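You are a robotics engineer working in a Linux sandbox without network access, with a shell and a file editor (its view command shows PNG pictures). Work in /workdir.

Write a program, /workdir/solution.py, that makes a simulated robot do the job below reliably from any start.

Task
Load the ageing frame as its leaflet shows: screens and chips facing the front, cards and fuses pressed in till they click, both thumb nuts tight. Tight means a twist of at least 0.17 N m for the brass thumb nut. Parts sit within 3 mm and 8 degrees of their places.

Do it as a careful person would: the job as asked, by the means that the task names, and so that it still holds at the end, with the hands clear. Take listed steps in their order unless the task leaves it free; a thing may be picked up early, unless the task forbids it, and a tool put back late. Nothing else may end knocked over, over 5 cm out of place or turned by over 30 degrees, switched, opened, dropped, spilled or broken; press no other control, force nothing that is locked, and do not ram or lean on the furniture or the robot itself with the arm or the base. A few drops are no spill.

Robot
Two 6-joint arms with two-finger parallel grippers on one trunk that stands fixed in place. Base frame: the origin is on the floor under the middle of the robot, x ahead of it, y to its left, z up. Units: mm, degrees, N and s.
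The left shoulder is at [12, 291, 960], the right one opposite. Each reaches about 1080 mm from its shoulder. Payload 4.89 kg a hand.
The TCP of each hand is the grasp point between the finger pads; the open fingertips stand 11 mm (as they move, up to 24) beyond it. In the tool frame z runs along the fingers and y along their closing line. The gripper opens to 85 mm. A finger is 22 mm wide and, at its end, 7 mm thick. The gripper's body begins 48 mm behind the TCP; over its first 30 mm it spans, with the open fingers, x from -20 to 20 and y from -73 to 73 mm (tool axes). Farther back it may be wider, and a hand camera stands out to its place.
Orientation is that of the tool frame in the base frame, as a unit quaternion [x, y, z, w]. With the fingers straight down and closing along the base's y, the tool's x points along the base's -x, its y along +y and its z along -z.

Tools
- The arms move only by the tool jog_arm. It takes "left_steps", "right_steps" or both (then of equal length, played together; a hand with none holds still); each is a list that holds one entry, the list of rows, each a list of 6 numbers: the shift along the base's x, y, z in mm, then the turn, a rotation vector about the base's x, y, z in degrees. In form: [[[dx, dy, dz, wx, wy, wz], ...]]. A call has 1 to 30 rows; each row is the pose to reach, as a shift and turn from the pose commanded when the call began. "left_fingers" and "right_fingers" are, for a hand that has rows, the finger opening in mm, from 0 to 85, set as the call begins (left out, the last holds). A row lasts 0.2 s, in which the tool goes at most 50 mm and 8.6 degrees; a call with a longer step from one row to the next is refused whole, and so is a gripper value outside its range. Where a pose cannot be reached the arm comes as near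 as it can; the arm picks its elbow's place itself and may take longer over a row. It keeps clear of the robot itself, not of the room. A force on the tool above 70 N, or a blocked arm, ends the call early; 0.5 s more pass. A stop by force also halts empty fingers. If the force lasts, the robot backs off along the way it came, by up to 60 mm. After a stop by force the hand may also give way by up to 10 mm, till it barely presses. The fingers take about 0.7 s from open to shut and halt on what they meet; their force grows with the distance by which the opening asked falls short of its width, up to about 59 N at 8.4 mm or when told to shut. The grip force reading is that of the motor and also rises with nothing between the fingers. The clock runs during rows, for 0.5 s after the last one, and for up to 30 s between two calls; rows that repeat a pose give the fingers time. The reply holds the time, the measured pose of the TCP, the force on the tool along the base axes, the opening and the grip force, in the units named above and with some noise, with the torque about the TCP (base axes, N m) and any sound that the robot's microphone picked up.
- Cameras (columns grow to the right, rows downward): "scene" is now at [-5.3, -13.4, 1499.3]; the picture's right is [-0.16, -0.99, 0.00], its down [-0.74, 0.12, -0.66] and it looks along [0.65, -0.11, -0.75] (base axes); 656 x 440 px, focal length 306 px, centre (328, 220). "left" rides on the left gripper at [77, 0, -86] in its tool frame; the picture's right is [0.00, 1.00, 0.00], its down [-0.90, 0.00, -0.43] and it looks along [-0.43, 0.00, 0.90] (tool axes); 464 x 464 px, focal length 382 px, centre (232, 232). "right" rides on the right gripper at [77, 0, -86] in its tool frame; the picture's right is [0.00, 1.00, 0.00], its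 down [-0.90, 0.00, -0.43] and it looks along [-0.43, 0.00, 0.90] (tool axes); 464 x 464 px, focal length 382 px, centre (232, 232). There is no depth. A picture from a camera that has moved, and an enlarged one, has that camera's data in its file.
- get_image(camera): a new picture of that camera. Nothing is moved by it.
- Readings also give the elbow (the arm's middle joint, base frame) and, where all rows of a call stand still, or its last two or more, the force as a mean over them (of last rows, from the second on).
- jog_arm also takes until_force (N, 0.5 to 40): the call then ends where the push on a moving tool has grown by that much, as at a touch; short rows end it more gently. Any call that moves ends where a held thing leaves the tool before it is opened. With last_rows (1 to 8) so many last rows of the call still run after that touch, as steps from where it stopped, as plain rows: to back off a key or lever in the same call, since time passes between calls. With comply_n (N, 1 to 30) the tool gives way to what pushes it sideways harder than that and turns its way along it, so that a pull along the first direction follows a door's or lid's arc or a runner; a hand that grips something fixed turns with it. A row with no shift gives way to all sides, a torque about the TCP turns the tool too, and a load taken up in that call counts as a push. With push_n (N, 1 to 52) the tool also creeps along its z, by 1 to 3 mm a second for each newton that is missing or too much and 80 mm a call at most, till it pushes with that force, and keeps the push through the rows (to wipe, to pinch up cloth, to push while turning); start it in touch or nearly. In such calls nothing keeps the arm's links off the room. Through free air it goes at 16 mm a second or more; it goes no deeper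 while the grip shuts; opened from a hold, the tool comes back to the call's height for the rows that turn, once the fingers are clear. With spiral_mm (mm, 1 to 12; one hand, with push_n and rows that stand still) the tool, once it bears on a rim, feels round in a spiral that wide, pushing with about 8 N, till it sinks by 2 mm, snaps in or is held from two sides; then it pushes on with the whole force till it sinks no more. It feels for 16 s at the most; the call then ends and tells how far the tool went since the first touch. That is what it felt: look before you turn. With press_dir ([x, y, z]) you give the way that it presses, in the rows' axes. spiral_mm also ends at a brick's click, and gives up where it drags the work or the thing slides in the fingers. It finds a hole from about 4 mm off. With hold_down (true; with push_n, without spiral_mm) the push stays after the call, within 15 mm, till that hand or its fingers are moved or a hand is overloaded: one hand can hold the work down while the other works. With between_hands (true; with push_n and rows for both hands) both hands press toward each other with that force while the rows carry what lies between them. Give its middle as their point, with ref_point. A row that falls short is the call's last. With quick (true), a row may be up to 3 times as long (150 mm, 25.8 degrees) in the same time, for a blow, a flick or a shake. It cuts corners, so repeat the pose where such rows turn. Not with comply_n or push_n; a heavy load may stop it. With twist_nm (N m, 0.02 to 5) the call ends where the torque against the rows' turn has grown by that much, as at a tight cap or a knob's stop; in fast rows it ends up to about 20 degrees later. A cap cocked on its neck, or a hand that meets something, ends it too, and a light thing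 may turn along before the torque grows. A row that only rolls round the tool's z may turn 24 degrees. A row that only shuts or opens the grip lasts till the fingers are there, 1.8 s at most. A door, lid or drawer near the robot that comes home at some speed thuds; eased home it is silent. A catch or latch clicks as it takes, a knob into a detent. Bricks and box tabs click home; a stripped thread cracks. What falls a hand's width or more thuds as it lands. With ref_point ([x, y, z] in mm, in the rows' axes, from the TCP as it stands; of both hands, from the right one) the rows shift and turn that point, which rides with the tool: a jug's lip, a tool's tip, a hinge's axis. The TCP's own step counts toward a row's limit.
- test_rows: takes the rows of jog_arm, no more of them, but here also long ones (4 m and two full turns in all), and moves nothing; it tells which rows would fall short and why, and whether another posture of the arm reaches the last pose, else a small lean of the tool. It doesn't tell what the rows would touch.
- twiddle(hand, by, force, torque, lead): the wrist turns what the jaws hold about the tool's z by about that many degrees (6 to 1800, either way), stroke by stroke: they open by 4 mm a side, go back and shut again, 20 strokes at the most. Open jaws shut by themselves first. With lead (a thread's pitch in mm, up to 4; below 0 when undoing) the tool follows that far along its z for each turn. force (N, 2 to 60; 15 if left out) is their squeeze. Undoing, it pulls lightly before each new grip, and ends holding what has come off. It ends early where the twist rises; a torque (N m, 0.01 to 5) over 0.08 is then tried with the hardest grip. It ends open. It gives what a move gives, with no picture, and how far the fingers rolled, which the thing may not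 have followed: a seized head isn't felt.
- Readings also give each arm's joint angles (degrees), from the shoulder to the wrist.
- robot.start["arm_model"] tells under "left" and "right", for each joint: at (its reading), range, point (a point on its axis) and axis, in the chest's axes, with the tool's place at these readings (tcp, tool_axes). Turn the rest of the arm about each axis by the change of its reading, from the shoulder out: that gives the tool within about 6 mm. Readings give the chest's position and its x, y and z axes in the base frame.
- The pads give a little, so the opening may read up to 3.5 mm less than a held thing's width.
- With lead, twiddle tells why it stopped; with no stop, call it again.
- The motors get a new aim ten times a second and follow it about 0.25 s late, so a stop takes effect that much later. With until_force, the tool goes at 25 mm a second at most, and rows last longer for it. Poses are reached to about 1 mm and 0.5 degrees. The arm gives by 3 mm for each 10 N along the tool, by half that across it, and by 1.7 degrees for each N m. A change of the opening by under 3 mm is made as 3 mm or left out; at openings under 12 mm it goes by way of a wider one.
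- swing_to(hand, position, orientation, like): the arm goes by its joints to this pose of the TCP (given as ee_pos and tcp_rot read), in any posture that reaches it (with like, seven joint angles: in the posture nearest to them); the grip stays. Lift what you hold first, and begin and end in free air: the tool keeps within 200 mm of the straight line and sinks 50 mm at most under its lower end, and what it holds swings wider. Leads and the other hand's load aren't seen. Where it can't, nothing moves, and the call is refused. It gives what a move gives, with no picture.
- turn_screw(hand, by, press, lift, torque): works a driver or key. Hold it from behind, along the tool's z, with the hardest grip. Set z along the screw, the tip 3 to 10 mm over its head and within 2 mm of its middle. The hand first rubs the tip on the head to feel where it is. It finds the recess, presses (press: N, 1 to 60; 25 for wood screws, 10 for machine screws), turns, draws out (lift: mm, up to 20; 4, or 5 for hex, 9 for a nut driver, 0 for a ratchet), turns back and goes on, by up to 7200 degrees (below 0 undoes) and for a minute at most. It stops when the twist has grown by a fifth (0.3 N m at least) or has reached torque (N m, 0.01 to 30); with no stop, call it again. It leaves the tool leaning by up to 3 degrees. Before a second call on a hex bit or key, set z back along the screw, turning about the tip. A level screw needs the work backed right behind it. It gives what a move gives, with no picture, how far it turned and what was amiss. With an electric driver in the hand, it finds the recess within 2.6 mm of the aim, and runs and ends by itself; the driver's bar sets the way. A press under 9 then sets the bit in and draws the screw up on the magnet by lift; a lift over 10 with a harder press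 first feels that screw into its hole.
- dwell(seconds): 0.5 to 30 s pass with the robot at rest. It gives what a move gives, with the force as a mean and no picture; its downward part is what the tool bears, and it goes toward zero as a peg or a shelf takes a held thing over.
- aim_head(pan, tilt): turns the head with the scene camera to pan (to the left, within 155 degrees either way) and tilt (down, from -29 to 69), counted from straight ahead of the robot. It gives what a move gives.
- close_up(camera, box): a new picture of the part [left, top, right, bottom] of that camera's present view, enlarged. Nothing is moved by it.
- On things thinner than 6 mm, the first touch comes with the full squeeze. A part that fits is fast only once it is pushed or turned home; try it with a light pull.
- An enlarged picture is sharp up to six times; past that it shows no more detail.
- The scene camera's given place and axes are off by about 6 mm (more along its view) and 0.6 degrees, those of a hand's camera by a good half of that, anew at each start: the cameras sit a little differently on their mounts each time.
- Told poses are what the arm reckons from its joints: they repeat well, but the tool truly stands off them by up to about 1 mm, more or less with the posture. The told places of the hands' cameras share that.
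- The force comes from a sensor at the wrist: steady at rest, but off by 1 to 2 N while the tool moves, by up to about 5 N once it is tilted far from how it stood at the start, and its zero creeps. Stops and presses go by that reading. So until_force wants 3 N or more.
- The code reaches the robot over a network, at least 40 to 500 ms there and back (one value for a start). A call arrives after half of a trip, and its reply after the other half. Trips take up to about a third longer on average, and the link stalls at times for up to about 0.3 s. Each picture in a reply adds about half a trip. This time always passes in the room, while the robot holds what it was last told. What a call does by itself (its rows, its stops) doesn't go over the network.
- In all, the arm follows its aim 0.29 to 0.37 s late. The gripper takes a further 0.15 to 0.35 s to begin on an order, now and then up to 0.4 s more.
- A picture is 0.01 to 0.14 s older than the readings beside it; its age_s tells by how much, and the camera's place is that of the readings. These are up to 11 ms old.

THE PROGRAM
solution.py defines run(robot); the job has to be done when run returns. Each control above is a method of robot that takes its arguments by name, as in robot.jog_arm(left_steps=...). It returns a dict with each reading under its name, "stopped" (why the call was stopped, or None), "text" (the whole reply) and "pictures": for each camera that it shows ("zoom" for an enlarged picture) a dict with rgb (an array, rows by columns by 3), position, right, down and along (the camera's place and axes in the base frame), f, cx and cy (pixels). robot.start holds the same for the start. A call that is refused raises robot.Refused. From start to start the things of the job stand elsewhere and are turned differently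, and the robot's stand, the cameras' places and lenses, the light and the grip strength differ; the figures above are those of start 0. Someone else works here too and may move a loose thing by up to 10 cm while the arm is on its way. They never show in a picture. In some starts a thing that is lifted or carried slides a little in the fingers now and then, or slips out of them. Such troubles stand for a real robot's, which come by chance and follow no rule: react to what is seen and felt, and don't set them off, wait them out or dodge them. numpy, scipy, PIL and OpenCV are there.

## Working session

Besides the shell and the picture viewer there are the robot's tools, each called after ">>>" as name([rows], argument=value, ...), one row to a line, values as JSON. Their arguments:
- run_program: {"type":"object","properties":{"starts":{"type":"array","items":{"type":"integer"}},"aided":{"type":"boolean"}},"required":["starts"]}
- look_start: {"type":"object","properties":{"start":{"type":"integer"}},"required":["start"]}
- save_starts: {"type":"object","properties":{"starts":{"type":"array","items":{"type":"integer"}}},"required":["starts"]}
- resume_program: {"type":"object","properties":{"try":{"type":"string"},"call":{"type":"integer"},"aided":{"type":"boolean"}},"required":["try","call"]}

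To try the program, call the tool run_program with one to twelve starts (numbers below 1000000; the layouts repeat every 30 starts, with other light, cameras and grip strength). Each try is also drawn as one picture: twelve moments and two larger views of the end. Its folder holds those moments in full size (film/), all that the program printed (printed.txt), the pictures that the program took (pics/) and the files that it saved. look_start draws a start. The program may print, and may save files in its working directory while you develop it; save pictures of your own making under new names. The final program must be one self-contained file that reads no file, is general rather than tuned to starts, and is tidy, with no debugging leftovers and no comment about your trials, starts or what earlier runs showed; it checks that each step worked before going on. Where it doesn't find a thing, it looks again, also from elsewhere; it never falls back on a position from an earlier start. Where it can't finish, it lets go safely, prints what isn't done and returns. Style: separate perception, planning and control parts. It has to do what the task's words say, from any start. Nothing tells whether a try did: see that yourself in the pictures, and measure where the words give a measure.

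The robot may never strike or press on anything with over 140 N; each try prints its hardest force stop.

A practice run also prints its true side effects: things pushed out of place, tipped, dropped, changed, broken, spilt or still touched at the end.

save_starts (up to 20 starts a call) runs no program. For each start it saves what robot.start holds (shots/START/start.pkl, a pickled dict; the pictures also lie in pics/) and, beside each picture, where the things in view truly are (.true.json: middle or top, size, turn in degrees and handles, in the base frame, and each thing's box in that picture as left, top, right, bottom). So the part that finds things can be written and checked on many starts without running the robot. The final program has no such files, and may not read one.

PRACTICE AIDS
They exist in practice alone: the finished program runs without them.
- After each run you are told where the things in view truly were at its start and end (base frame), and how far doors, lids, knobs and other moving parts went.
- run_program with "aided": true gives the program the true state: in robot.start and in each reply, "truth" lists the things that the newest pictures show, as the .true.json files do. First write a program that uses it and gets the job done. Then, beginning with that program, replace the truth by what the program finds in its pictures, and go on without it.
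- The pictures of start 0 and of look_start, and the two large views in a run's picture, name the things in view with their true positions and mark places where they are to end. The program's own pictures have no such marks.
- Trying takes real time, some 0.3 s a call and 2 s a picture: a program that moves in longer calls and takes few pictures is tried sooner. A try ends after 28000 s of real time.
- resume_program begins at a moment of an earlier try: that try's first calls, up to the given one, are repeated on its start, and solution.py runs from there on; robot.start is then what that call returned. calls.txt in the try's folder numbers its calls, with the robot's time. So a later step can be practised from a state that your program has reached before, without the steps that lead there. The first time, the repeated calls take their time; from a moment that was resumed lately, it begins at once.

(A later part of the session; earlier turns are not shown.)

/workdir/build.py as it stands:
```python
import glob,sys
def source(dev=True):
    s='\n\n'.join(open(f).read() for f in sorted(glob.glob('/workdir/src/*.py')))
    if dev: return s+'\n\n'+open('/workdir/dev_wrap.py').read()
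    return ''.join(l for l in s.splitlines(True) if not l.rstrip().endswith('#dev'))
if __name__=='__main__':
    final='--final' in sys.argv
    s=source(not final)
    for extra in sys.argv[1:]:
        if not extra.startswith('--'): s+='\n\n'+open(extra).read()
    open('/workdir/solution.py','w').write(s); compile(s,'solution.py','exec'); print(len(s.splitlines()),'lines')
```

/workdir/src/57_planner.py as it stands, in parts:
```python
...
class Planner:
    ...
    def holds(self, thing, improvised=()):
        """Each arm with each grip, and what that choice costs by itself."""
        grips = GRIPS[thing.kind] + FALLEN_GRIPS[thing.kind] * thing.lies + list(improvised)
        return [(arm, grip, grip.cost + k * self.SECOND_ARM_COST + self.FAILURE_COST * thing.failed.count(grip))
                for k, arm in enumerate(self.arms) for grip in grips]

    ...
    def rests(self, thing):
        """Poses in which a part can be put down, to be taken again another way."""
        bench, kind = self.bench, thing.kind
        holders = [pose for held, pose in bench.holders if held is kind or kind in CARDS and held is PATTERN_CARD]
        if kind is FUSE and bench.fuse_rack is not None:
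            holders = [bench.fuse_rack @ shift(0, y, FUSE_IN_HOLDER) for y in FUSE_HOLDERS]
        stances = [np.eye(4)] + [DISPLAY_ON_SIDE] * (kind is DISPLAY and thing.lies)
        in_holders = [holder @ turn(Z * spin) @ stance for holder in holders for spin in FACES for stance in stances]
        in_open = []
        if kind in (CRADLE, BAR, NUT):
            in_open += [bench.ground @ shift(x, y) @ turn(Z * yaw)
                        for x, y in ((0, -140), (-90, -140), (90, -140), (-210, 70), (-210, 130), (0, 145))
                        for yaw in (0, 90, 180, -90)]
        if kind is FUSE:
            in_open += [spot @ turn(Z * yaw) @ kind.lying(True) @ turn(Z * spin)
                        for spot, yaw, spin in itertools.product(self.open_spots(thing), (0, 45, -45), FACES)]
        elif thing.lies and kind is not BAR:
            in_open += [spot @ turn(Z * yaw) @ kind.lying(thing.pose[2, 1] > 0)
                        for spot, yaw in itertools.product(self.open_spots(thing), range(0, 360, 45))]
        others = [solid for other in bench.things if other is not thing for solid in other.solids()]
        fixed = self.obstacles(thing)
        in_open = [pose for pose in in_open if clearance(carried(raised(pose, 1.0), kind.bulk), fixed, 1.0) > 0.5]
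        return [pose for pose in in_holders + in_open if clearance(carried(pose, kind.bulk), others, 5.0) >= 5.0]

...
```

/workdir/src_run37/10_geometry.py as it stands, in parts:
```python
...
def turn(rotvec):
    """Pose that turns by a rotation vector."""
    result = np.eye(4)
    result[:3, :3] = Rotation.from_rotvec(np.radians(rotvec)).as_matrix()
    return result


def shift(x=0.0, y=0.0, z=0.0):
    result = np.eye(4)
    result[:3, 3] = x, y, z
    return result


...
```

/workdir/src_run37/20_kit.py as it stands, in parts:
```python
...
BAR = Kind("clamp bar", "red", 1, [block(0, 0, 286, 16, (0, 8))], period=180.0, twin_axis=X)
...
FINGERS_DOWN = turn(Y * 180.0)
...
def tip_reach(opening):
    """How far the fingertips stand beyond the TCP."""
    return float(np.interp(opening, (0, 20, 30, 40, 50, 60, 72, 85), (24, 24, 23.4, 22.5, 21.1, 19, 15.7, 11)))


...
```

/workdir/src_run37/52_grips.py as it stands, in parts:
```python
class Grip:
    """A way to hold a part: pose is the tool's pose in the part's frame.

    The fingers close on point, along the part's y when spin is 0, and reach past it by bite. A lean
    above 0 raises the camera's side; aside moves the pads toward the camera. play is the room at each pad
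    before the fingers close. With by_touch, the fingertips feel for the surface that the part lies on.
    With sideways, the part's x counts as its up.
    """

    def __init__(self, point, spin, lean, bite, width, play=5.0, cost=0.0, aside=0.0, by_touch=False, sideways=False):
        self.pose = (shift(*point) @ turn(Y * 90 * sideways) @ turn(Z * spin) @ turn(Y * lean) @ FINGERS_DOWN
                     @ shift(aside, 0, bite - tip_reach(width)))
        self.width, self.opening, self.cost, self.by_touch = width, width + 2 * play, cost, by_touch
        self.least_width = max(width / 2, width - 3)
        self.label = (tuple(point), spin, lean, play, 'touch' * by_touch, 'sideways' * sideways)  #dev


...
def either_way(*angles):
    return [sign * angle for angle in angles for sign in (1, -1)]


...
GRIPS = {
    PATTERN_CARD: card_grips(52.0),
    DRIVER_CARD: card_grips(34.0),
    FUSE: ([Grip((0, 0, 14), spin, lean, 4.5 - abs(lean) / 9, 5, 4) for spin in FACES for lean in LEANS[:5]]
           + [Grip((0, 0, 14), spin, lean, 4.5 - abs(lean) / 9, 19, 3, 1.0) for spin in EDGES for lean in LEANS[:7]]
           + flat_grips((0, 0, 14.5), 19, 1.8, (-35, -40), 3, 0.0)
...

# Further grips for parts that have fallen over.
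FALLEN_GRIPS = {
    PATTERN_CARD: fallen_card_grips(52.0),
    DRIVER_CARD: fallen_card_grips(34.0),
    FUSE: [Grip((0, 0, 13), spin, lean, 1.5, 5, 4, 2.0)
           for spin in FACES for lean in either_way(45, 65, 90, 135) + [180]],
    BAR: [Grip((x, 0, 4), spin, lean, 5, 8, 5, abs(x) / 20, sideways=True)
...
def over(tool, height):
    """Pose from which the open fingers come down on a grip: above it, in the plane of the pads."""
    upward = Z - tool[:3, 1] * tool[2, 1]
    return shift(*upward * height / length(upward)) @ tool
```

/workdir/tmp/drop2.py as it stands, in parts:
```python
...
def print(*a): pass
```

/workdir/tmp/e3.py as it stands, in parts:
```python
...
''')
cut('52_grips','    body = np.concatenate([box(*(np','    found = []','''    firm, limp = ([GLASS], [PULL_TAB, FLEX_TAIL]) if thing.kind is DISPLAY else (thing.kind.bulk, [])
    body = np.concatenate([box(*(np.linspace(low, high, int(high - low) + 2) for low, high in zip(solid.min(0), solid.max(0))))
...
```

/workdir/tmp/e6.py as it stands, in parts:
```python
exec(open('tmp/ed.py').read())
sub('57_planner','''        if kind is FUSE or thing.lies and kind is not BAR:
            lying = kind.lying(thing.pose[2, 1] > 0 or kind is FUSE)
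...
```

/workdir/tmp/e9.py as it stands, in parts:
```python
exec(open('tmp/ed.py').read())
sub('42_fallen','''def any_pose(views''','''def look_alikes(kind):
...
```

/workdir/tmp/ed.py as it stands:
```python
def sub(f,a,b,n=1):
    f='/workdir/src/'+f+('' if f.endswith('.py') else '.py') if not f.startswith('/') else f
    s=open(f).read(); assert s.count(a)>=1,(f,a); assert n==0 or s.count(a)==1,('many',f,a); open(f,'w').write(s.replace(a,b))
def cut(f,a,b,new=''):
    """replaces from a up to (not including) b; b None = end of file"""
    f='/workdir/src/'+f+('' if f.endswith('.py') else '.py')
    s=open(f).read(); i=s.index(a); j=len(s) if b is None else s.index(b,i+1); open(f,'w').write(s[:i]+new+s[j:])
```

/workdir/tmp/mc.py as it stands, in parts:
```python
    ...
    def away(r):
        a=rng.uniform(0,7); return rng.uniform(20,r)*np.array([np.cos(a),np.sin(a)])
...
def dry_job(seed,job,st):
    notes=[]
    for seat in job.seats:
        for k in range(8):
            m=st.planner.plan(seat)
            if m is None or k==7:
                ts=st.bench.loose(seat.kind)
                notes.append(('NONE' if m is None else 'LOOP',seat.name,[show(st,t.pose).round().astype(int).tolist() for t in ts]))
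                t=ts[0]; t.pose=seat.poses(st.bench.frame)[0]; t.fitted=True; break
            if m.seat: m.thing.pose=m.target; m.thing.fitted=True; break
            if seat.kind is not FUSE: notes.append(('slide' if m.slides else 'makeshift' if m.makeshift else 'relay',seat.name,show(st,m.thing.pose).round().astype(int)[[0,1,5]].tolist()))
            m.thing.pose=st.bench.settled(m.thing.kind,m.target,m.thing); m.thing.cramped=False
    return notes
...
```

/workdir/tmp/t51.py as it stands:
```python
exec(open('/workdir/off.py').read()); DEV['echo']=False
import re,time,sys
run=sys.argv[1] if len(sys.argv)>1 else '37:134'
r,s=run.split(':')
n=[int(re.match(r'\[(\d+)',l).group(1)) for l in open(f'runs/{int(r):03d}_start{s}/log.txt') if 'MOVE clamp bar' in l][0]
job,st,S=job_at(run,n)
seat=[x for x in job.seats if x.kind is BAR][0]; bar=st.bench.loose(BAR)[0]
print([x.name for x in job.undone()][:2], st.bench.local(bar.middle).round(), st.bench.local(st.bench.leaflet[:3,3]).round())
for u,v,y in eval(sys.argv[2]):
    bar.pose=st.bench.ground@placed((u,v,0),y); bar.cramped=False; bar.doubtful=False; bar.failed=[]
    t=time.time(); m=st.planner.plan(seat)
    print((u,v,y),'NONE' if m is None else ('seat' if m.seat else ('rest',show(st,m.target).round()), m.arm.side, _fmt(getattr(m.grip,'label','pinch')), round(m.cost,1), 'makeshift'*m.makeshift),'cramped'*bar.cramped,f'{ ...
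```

```bash
cd /workdir; pkill -f tmp/mc.py; cat tmp/mc1.txt | grep -c . ; grep "NONE\|LOOP" tmp/mc1.txt | cut -c1-260; mkdir -p tmp/slide; cp src/*.py tmp/slide/; cp src_run37/*.py src/; python3 - <<'E'
exec(open('tmp/ed.py').read())
sub('52_grips','''    With sideways, the part's x counts as its up.
    """

    def __init__(self, point, spin, lean, bite, width, play=5.0, cost=0.0, aside=0.0, by_touch=False, sideways=False):
        self.pose = (shift(*point) @ turn(Y * 90 * sideways) @ turn(Z * spin) @ turn(Y * lean) @ FINGERS_DOWN
                     @ shift(aside, 0, bite - tip_reach(width)))
''','''    With sideways, the part's x counts as its up. roll tips the hand about the part's x.
    """

    def __init__(self, point, spin, lean, bite, width, play=5.0, cost=0.0, aside=0.0, by_touch=False, sideways=False,
                 roll=0.0):
        self.pose = (shift(*point) @ turn(X * roll) @ turn(Y * 90 * sideways) @ turn(Z * spin) @ turn(Y * lean)
                     @ FINGERS_DOWN @ shift(aside, 0, bite - tip_reach(width)))
''')
sub('52_grips',"'sideways' * sideways)  #dev","'sideways' * sideways, roll)  #dev")
sub('52_grips','''# Further grips for parts that have fallen over.
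''','''# Further grips for a bar that lies close beside something: nearer its ends, or with the hand tipped away.
HEMMED_BAR_GRIPS = [Grip((x, 0, 1 + 18.5 * np.sin(np.radians(abs(roll)))), spin, 0, 0, 16, 3,
                         1 + abs(x) / 30 + abs(roll) / 8, roll=roll)
                    for spin in FACES for x in [0] + either_way(45, 90, 120) for roll in [0] + either_way(4, 8)]

# Further grips for parts that have fallen over.
''')
sub('57_planner','''        grips = GRIPS[thing.kind] + FALLEN_GRIPS[thing.kind] * thing.lies + list(improvised)
''','''        further = FALLEN_GRIPS[thing.kind] if thing.lies else HEMMED_BAR_GRIPS if thing.kind is BAR else []
        grips = GRIPS[thing.kind] + further + list(improvised)
''')
sub('57_planner','''                        for yaw in (0, 90, 180, -90)]
''','''                        for yaw in (0, 90, 180, -90)]
        if kind is BAR:
            in_open += [bench.ground @ shift(x, y) @ turn(Z * spin)
                        for x, y, spin in itertools.product((0, 30, -30), (134, 160), FACES)]
''')
E
sed -i "s/'slide' if m.slides else //" tmp/mc.py; python3 tmp/t51.py 37:134 "[(0,v,y) for y in (0,3) for v in (128,127,126,124,122,120,118,116,112)]+[(-30,115,0),(30,112,2),(0,205,0),(0,215,0)]"
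```

```text
51
46 37:136 0s ('NONE', 'fuse 3', [[160, -80, -25, 14, 120, 120], [178, -50, -25, 55, -88, -88]]) 140s
['clamp bar', 'thumb nut 1'] [ -7. 157. -24.] [-46. 235. -28.]
(0, 128, 0) ('seat', 'right', '((0, 0, 1), 0, 0, 5, , , 0.00)', np.float64(1.5), '')  0.1s
(0, 127, 0) ('seat', 'right', '((0, 0, 1), 0, 0, 5, , , 0.00)', np.float64(2.5), '')  0.2s
(0, 126, 0) (('rest', array([ 30., 134., -28.,   0.,   0.,   0.])), 'right', '((0, 0, 2.29), 0, 0, 3, , , -4)', np.float64(8.8), '')  16.7s
(0, 124, 0) (('rest', array([ 30., 134., -28.,   0.,   0.,   0.])), 'right', '((0, 0, 2.29), 0, 0, 3, , , -4)', np.float64(8.8), '')  17.4s
(0, 122, 0) (('rest', array([ 30., 134., -28.,   0.,   0.,   0.])), 'right', '((0, 0, 2.29), 0, 0, 3, , , -4)', np.float64(9.9), '')  17.5s
(0, 120, 0) (('rest', array([ 30., 134., -28.,   0.,   0.,   0.])), 'right', '((0, 0, 3.57), 0, 0, 3, , , -8)', np.float64(10.0), '')  12.4s
(0, 118, 0) (('rest', array([ 30., 134., -28.,   0.,   0.,   0.])), 'right', '((0, 0, 3.57), 0, 0, 3, , , -8)', np.float64(11.6), '')  16.2s
(0, 116, 0) NONE cramped 70.0s
(0, 112, 0) NONE cramped 69.9s
(0, 128, 3) ('seat', 'right', '((30, 0, 1), 0, 0, 5, , , 0.00)', np.float64(2.4), '')  0.2s
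(0, 127, 3) ('seat', 'right', '((60, 0, 1), 0, 0, 5, , , 0.00)', np.float64(3.3), '')  0.3s
(0, 126, 3) ('seat', 'right', '((60, 0, 1), 0, 0, 5, , , 0.00)', np.float64(4.3), '')  0.4s
(0, 124, 3) (('rest', array([ 30., 134., -28.,   0.,   0.,   0.])), 'right', '((0, 0, 2.29), 0, 0, 3, , , -4)', np.float64(8.8), '')  18.1s
(0, 122, 3) (('rest', array([ 30., 134., -28.,   0.,   0.,   0.])), 'right', '((0, 0, 3.57), 0, 0, 3, , , -8)', np.float64(10.0), '')  13.6s
(0, 120, 3) (('rest', array([ 30., 134., -28.,   0.,   0.,   0.])), 'right', '((0, 0, 3.57), 0, 0, 3, , , -8)', np.float64(10.0), '')  16.2s
(0, 118, 3) (('rest', array([ 30., 134., -28.,   0.,   0.,   0.])), 'right', '((45, 0, 3.57), 0, 0, 3, , , -8)', np.float64(11.5), '')  13.9s
(0, 116, 3) (('rest', array([ 30., 134., -28.,   0.,   0.,   0.])), 'right', '((90, 0, 3.57), 0, 0, 3, , , -8)', np.float64(12.9), '')  9.6s
(0, 112, 3) (('rest', array([  0., 134., -28.,   0.,   0., 180.])), 'right', '(pinch, 16.00, 21.00, 4.14)', np.float64(15.8), '')  37.4s
(-30, 115, 0) (('rest', array([ 30., 134., -28.,   0.,   0., 180.])), 'right', '(pinch, 16.00, 21.00, 1.73)', np.float64(10.1), '')  30.2s
(30, 112, 2) (('rest', array([ 30., 134., -28.,   0.,   0.,   0.])), 'right', '(pinch, 16.00, 21.00, 1.66)', np.float64(9.9), '')  34.8s
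(0, 205, 0) (('rest', array([ 30., 160., -28.,   0.,   0.,   0.])), 'right', '((0, 0, 2.29), 0, 0, 3, , , 4)', np.float64(8.8), '')  18.7s
(0, 215, 0) (('rest', array([ 30., 160., -28.,   0.,   0.,   0.])), 'right', '((0, 0, 3.57), 0, 0, 3, , , 8)', np.float64(10.1), '') cramped 46.6s
```

```bash
cd /workdir
python3 build.py; export OMP_NUM_THREADS=1 OPENBLAS_NUM_THREADS=1; (nohup nice python3 tmp/mc.py 57 400 > tmp/mc2.txt 2>&1 &)
```

```text
2683 lines
```

>>> run_program(starts=[57,56], aided=true)

```text
start 57: the program ran to its end; ended at 1554 s after 571 calls; force stops 0; side effects: none; picture: runs/041_start57/film.png
truly, at the start (base frame, mm): brown module cradle middle [402.0, -22.0, 766.0], turned -47.0 degrees; burn-in display middle [317.0, -156.0, 774.0], turned -45.0 degrees; brown module cradle middle [464.0, -7.0, 766.0], turned -44.0 degrees; burn-in display middle [341.0, -132.0, 774.0], turned -45.0 degrees; brown module cradle middle [494.0, 35.0, 766.0], turned -51.0 degrees; burn-in display middle [365.0, -107.0, 774.0], turned -45.0 degrees; brown module cradle middle [542.0, 83.0, 766.0], turned -37.0 degrees; burn-in display middle [389.0, -83.0, 774.0], turned -45.0 degrees; red clamp bar middle [664.0, -132.0, 744.0], turned -43.0 degrees; purple blade fuse middle [621.0, -460.0, 755.0], turned -45.0 degrees; green driver card middle [742.0, -359.0, 766.0], turned -45.0 degrees; purple blade fuse middle [572.0, -417.0, 743.0], turned 94.0 degrees; green driver card middle [766.0, -335.0, 766.0], turned -45.0 degrees; purple blade fuse middle [670.0, -412.0, 755.0], turned -45.0 degrees; green driver card middle [814.0, -287.0, 766.0], turned -45.0 degrees; purple blade fuse middle [694.0, -388.0, 755.0], turned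 -45.0 degrees
truly, at the end (base frame, mm): brown module cradle middle [482.0, -221.0, 794.0], turned -45.0 degrees; burn-in display middle [612.0, -283.0, 804.0], turned -45.0 degrees; brown module cradle middle [516.0, -187.0, 794.0], turned -45.0 degrees; burn-in display middle [516.0, -187.0, 804.0], turned -45.0 degrees; brown module cradle middle [578.0, -317.0, 794.0], turned -45.0 degrees; burn-in display middle [578.0, -317.0, 804.0], turned -45.0 degrees; brown module cradle middle [612.0, -283.0, 794.0], turned -45.0 degrees; burn-in display middle [482.0, -221.0, 804.0], turned -45.0 degrees; red clamp bar middle [623.0, -175.0, 817.0], turned -45.0 degrees; purple blade fuse middle [572.0, -182.0, 779.0], turned -45.0 degrees; green driver card middle [600.0, -154.0, 790.0], turned -45.0 degrees; purple blade fuse middle [666.0, -275.0, 779.0], turned 135.0 degrees; green driver card middle [663.0, -216.0, 790.0], turned -45.0 degrees; purple blade fuse middle [603.0, -213.0, 779.0], turned -45.0 degrees; green driver card middle [631.0, -185.0, 790.0], turned -45.0 degrees; purple blade fuse middle [634.0, -244.0, 779.0], turned -45.0 degrees
The frame is loaded.

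start 56: the program ran to its end; ended at 1596 s after 603 calls; force stops 0; side effects: none; picture: runs/041_start56/film.png
truly, at the start (base frame, mm): brown module cradle middle [549.0, 50.0, 766.0], turned -62.0 degrees; burn-in display middle [458.0, -85.0, 774.0], turned -45.0 degrees; brown module cradle middle [595.0, 90.0, 766.0], turned -49.0 degrees; burn-in display middle [482.0, -61.0, 774.0], turned -45.0 degrees; brown module cradle middle [635.0, 126.0, 766.0], turned -42.0 degrees; burn-in display middle [506.0, -37.0, 774.0], turned -45.0 degrees; brown module cradle middle [684.0, 169.0, 766.0], turned -57.0 degrees; burn-in display middle [530.0, -13.0, 774.0], turned -45.0 degrees; red clamp bar middle [814.0, -70.0, 744.0], turned -45.0 degrees; purple blade fuse middle [830.0, -400.0, 743.0], turned 43.0 degrees; green driver card middle [883.0, -288.0, 766.0], turned -45.0 degrees; purple blade fuse middle [787.0, -366.0, 755.0], turned -45.0 degrees; green driver card middle [907.0, -264.0, 766.0], turned -45.0 degrees; purple blade fuse middle [811.0, -342.0, 755.0], turned -45.0 degrees; green driver card middle [955.0, -216.0, 766.0], turned -45.0 degrees; purple blade fuse middle [835.0, -318.0, 755.0], turned -45.0 degrees
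truly, at the end (base frame, mm): brown module cradle middle [622.0, -151.0, 794.0], turned -45.0 degrees; burn-in display middle [753.0, -213.0, 804.0], turned -45.0 degrees; brown module cradle middle [656.0, -117.0, 794.0], turned -45.0 degrees; burn-in display middle [657.0, -117.0, 804.0], turned -45.0 degrees; brown module cradle middle [753.0, -213.0, 794.0], turned -45.0 degrees; burn-in display middle [719.0, -247.0, 804.0], turned -45.0 degrees; brown module cradle middle [719.0, -247.0, 794.0], turned -45.0 degrees; burn-in display middle [623.0, -151.0, 804.0], turned -45.0 degrees; red clamp bar middle [764.0, -105.0, 817.0], turned -45.0 degrees; purple blade fuse middle [807.0, -205.0, 779.0], turned 135.0 degrees; green driver card middle [742.0, -83.0, 790.0], turned -45.0 degrees; purple blade fuse middle [714.0, -111.0, 780.0], turned -45.0 degrees; green driver card middle [773.0, -114.0, 790.0], turned -45.0 degrees; purple blade fuse middle [745.0, -142.0, 779.0], turned -45.0 degrees; green driver card middle [804.0, -145.0, 790.0], turned -45.0 degrees; purple blade fuse middle [776.0, -174.0, 779.0], turned -45.0 degrees
thumb nut 1: the fingers didn't get hold of it
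The frame is loaded.
```

```bash
cd /workdir && ls && grep -c . tmp/mc2.txt; grep "NONE\|LOOP" tmp/mc2.txt; pgrep -af mc.py
```

```text
build.py
dev.py
dev_wrap.py
grab.py
lg.sh
lib0.py
m1.py
m2.py
m3.py
m4.py
m5.py
m6.py
off.py
pic.py
pics
replay.py
rsheet.py
runs
sheet.py
shots
solution.py
src
src_run19
src_run21
src_run24
src_run26
src_run27
src_run29
src_run31
src_run33
src_run37
start0
tmp
73
```

```bash
cd /workdir && tail -15 tmp/mc2.txt | cut -c1-220; cat tmp/mc.py; wc -l src/*.py
```

```text
120 37:134 0s 2s
121 37:141 0s ('relay', 'driver card 3', [211, 119, 0]) ('relay', 'driver card 4', [212, 154, 0]) 15s
122 37:154 0s 25s
123 37:131 0s 8s
124 37:133 0s 16s
125 37:138 0s 73s
126 37:136 0s 31s
127 37:140 0s 9s
128 37:134 0s 17s
129 37:141 0s ('relay', 'driver card 3', [211, 119, 0]) ('relay', 'driver card 4', [212, 154, 0]) 13s
130 37:154 0s 44s
131 37:131 0s 8s
132 37:133 0s 3s
133 37:138 0s 10s
134 37:136 0s 2s
"""mc.py first last: plans the whole job on made-up layouts; prints the parts for which no move is found."""
exec(open('/workdir/off.py').read()); DEV['echo']=False
import sys,time,pickle
RUNS=['37:134','37:141','37:154','37:131','37:133','37:138','37:136','37:140']
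def layout(seed,fuses=True):
    rng=np.random.default_rng(seed); run=RUNS[seed%len(RUNS)]
    n=sorted(states_of(run))[1]
    job,st,S=job_at(run,n); b=st.bench
    assert not any(t.fitted for t in b.things)
    loose=[t for t in b.things if t.kind in (BAR,NUT,CRADLE,FUSE)]
    b.things=[t for t in b.things if t not in loose]
    def put(kind,draw,gap=7):
        for _ in range(500):
            pose=draw(); body=carried(raised(pose,0.2),kind.bulk)
            pts=b.local(np.concatenate(body))
            if pts[:,0].min()<-345 or pts[:,1].min()<-200 or pts[:,0].max()>320: continue
            if clearance(body,b.obstacles(unknown=True)[1:],gap)>=gap:
                t=Thing(kind,pose); t.doubtful=False; b.things.append(t); return
        raise RuntimeError
    def away(r):
        a=rng.uniform(0,7); return rng.uniform(20,r)*np.array([np.cos(a),np.sin(a)])
    G=lambda xy,yaw: b.ground@placed((*xy,0),yaw)
    far=rng.random()<.3
    put(BAR,lambda:G(np.array([rng.uniform(-30,30),rng.uniform(122,178)])+(away(130) if far else 0),rng.normal(0,5)))
    for k,y in enumerate(FUSE_HOLDERS):
        home=b.fuse_rack@shift(0,y,FUSE_IN_HOLDER)
        if fuses and rng.random()<.25: put(FUSE,lambda:G(b.local(home[:3,3])[:2]+away(110),rng.uniform(0,360))@FUSE.lying(True),2)
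        else: b.things.append(Thing(FUSE,home))
    for v in (25,78,132,185):
        far=rng.random()<.35
        put(CRADLE,lambda:G((rng.uniform(-330,100),rng.uniform(-175,340)),rng.choice([rng.uniform(0,360),rng.normal(0,8)+180*rng.integers(2)])) if far or rng.random()<.02 else G((rng.uniform(-275,-215),v+rng.uniform(-15,15)),rng.normal(0,8)+180*(rng.random()<.15)))
    for u in (30,90):
        far=rng.random()<.35
        put(NUT,lambda:G(np.array([u+rng.uniform(-60,60),rng.uniform(-175,-125)])+(away(100) if far else 0),45),5)
    return job,st
def dry_job(seed,job,st):
    notes=[]
    for seat in job.seats:
        for k in range(8):
            m=st.planner.plan(seat)
            if m is None or k==7:
                ts=st.bench.loose(seat.kind)
                notes.append(('NONE' if m is None else 'LOOP',seat.name,[show(st,t.pose).round().astype(int).tolist() for t in ts]))
                t=ts[0]; t.pose=seat.poses(st.bench.frame)[0]; t.fitted=True; break
            if m.seat: m.thing.pose=m.target; m.thing.fitted=True; break
            if seat.kind is not FUSE: notes.append(('makeshift' if m.makeshift else 'relay',seat.name,show(st,m.thing.pose).round().astype(int)[[0,1,5]].tolist()))
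            m.thing.pose=st.bench.settled(m.thing.kind,m.target,m.thing); m.thing.cramped=False
    return notes
if __name__=='__main__':
    for seed in range(int(sys.argv[1]),int(sys.argv[2])):
        t=time.time()
        try: job,st=layout(seed,len(sys.argv)<4)
        except RuntimeError: continue
        print(seed,RUNS[seed%len(RUNS)],f'{time.time()-t:.0f}s',*dry_job(seed,job,st),f'{time.time()-t:.0f}s',flush=True)
   203 src/10_geometry.py
   165 src/20_kit.py
   259 src/30_outline.py
   312 src/40_finding.py
   118 src/42_fallen.py
   202 src/45_bench.py
    69 src/50_kinematics.py
   194 src/52_grips.py
    46 src/55_routes.py
   213 src/57_planner.py
   163 src/70_control.py
   259 src/74_station.py
   292 src/76_trip.py
    72 src/80_job.py
  2567 total
```

```bash
cd /workdir && pkill -f tmp/mc.py; cp -r src src_run41; python3 build.py --final && awk 'length($0)>120' solution.py | head; grep -n "log(\|#dev\|dump_state\|truth\|open(\|pickle" solution.py; python3 -c "import solution; print('ok')"; md5sum solution.py; wc solution.py; diff tmp/final_v1.py solution.py
```

```text
2551 lines
396:        return np.log(rgb.mean(2) + 10) * (1 if name == "light" else -1)
866:    steps = np.log(ndimage.maximum_filter1d(np.abs(np.median(levels[4:] - levels[:-4], axis=1)), 3) / 0.06 + 0.33)
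ok
09a41272e90f509deb89e65fd4257537  solution.py
  2551  15619 129302 solution.py
1341c1341
<     With sideways, the part's x counts as its up.
---
>     With sideways, the part's x counts as its up. roll tips the hand about the part's x.
1344,1346c1344,1347
<     def __init__(self, point, spin, lean, bite, width, play=5.0, cost=0.0, aside=0.0, by_touch=False, sideways=False):
<         self.pose = (shift(*point) @ turn(Y * 90 * sideways) @ turn(Z * spin) @ turn(Y * lean) @ FINGERS_DOWN
<                      @ shift(aside, 0, bite - tip_reach(width)))
---
>     def __init__(self, point, spin, lean, bite, width, play=5.0, cost=0.0, aside=0.0, by_touch=False, sideways=False,
>                  roll=0.0):
>         self.pose = (shift(*point) @ turn(X * roll) @ turn(Y * 90 * sideways) @ turn(Z * spin) @ turn(Y * lean)
>                      @ FINGERS_DOWN @ shift(aside, 0, bite - tip_reach(width)))
1421a1423,1427
> # Further grips for a bar that lies close beside something: nearer its ends, or with the hand tipped away.
> HEMMED_BAR_GRIPS = [Grip((x, 0, 1 + 18.5 * np.sin(np.radians(abs(roll)))), spin, 0, 0, 16, 3,
>                          1 + abs(x) / 30 + abs(roll) / 8, roll=roll)
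>                     for spin in FACES for x in [0] + either_way(45, 90, 120) for roll in [0] + either_way(4, 8)]
> 
1624c1630,1631
<         grips = GRIPS[thing.kind] + FALLEN_GRIPS[thing.kind] * thing.lies + list(improvised)
---
>         further = FALLEN_GRIPS[thing.kind] if thing.lies else HEMMED_BAR_GRIPS if thing.kind is BAR else []
>         grips = GRIPS[thing.kind] + further + list(improvised)
1666a1674,1676
>         if kind is BAR:
>             in_open += [bench.ground @ shift(x, y) @ turn(Z * spin)
>                         for x, y, spin in itertools.product((0, 30, -30), (134, 160), FACES)]
```

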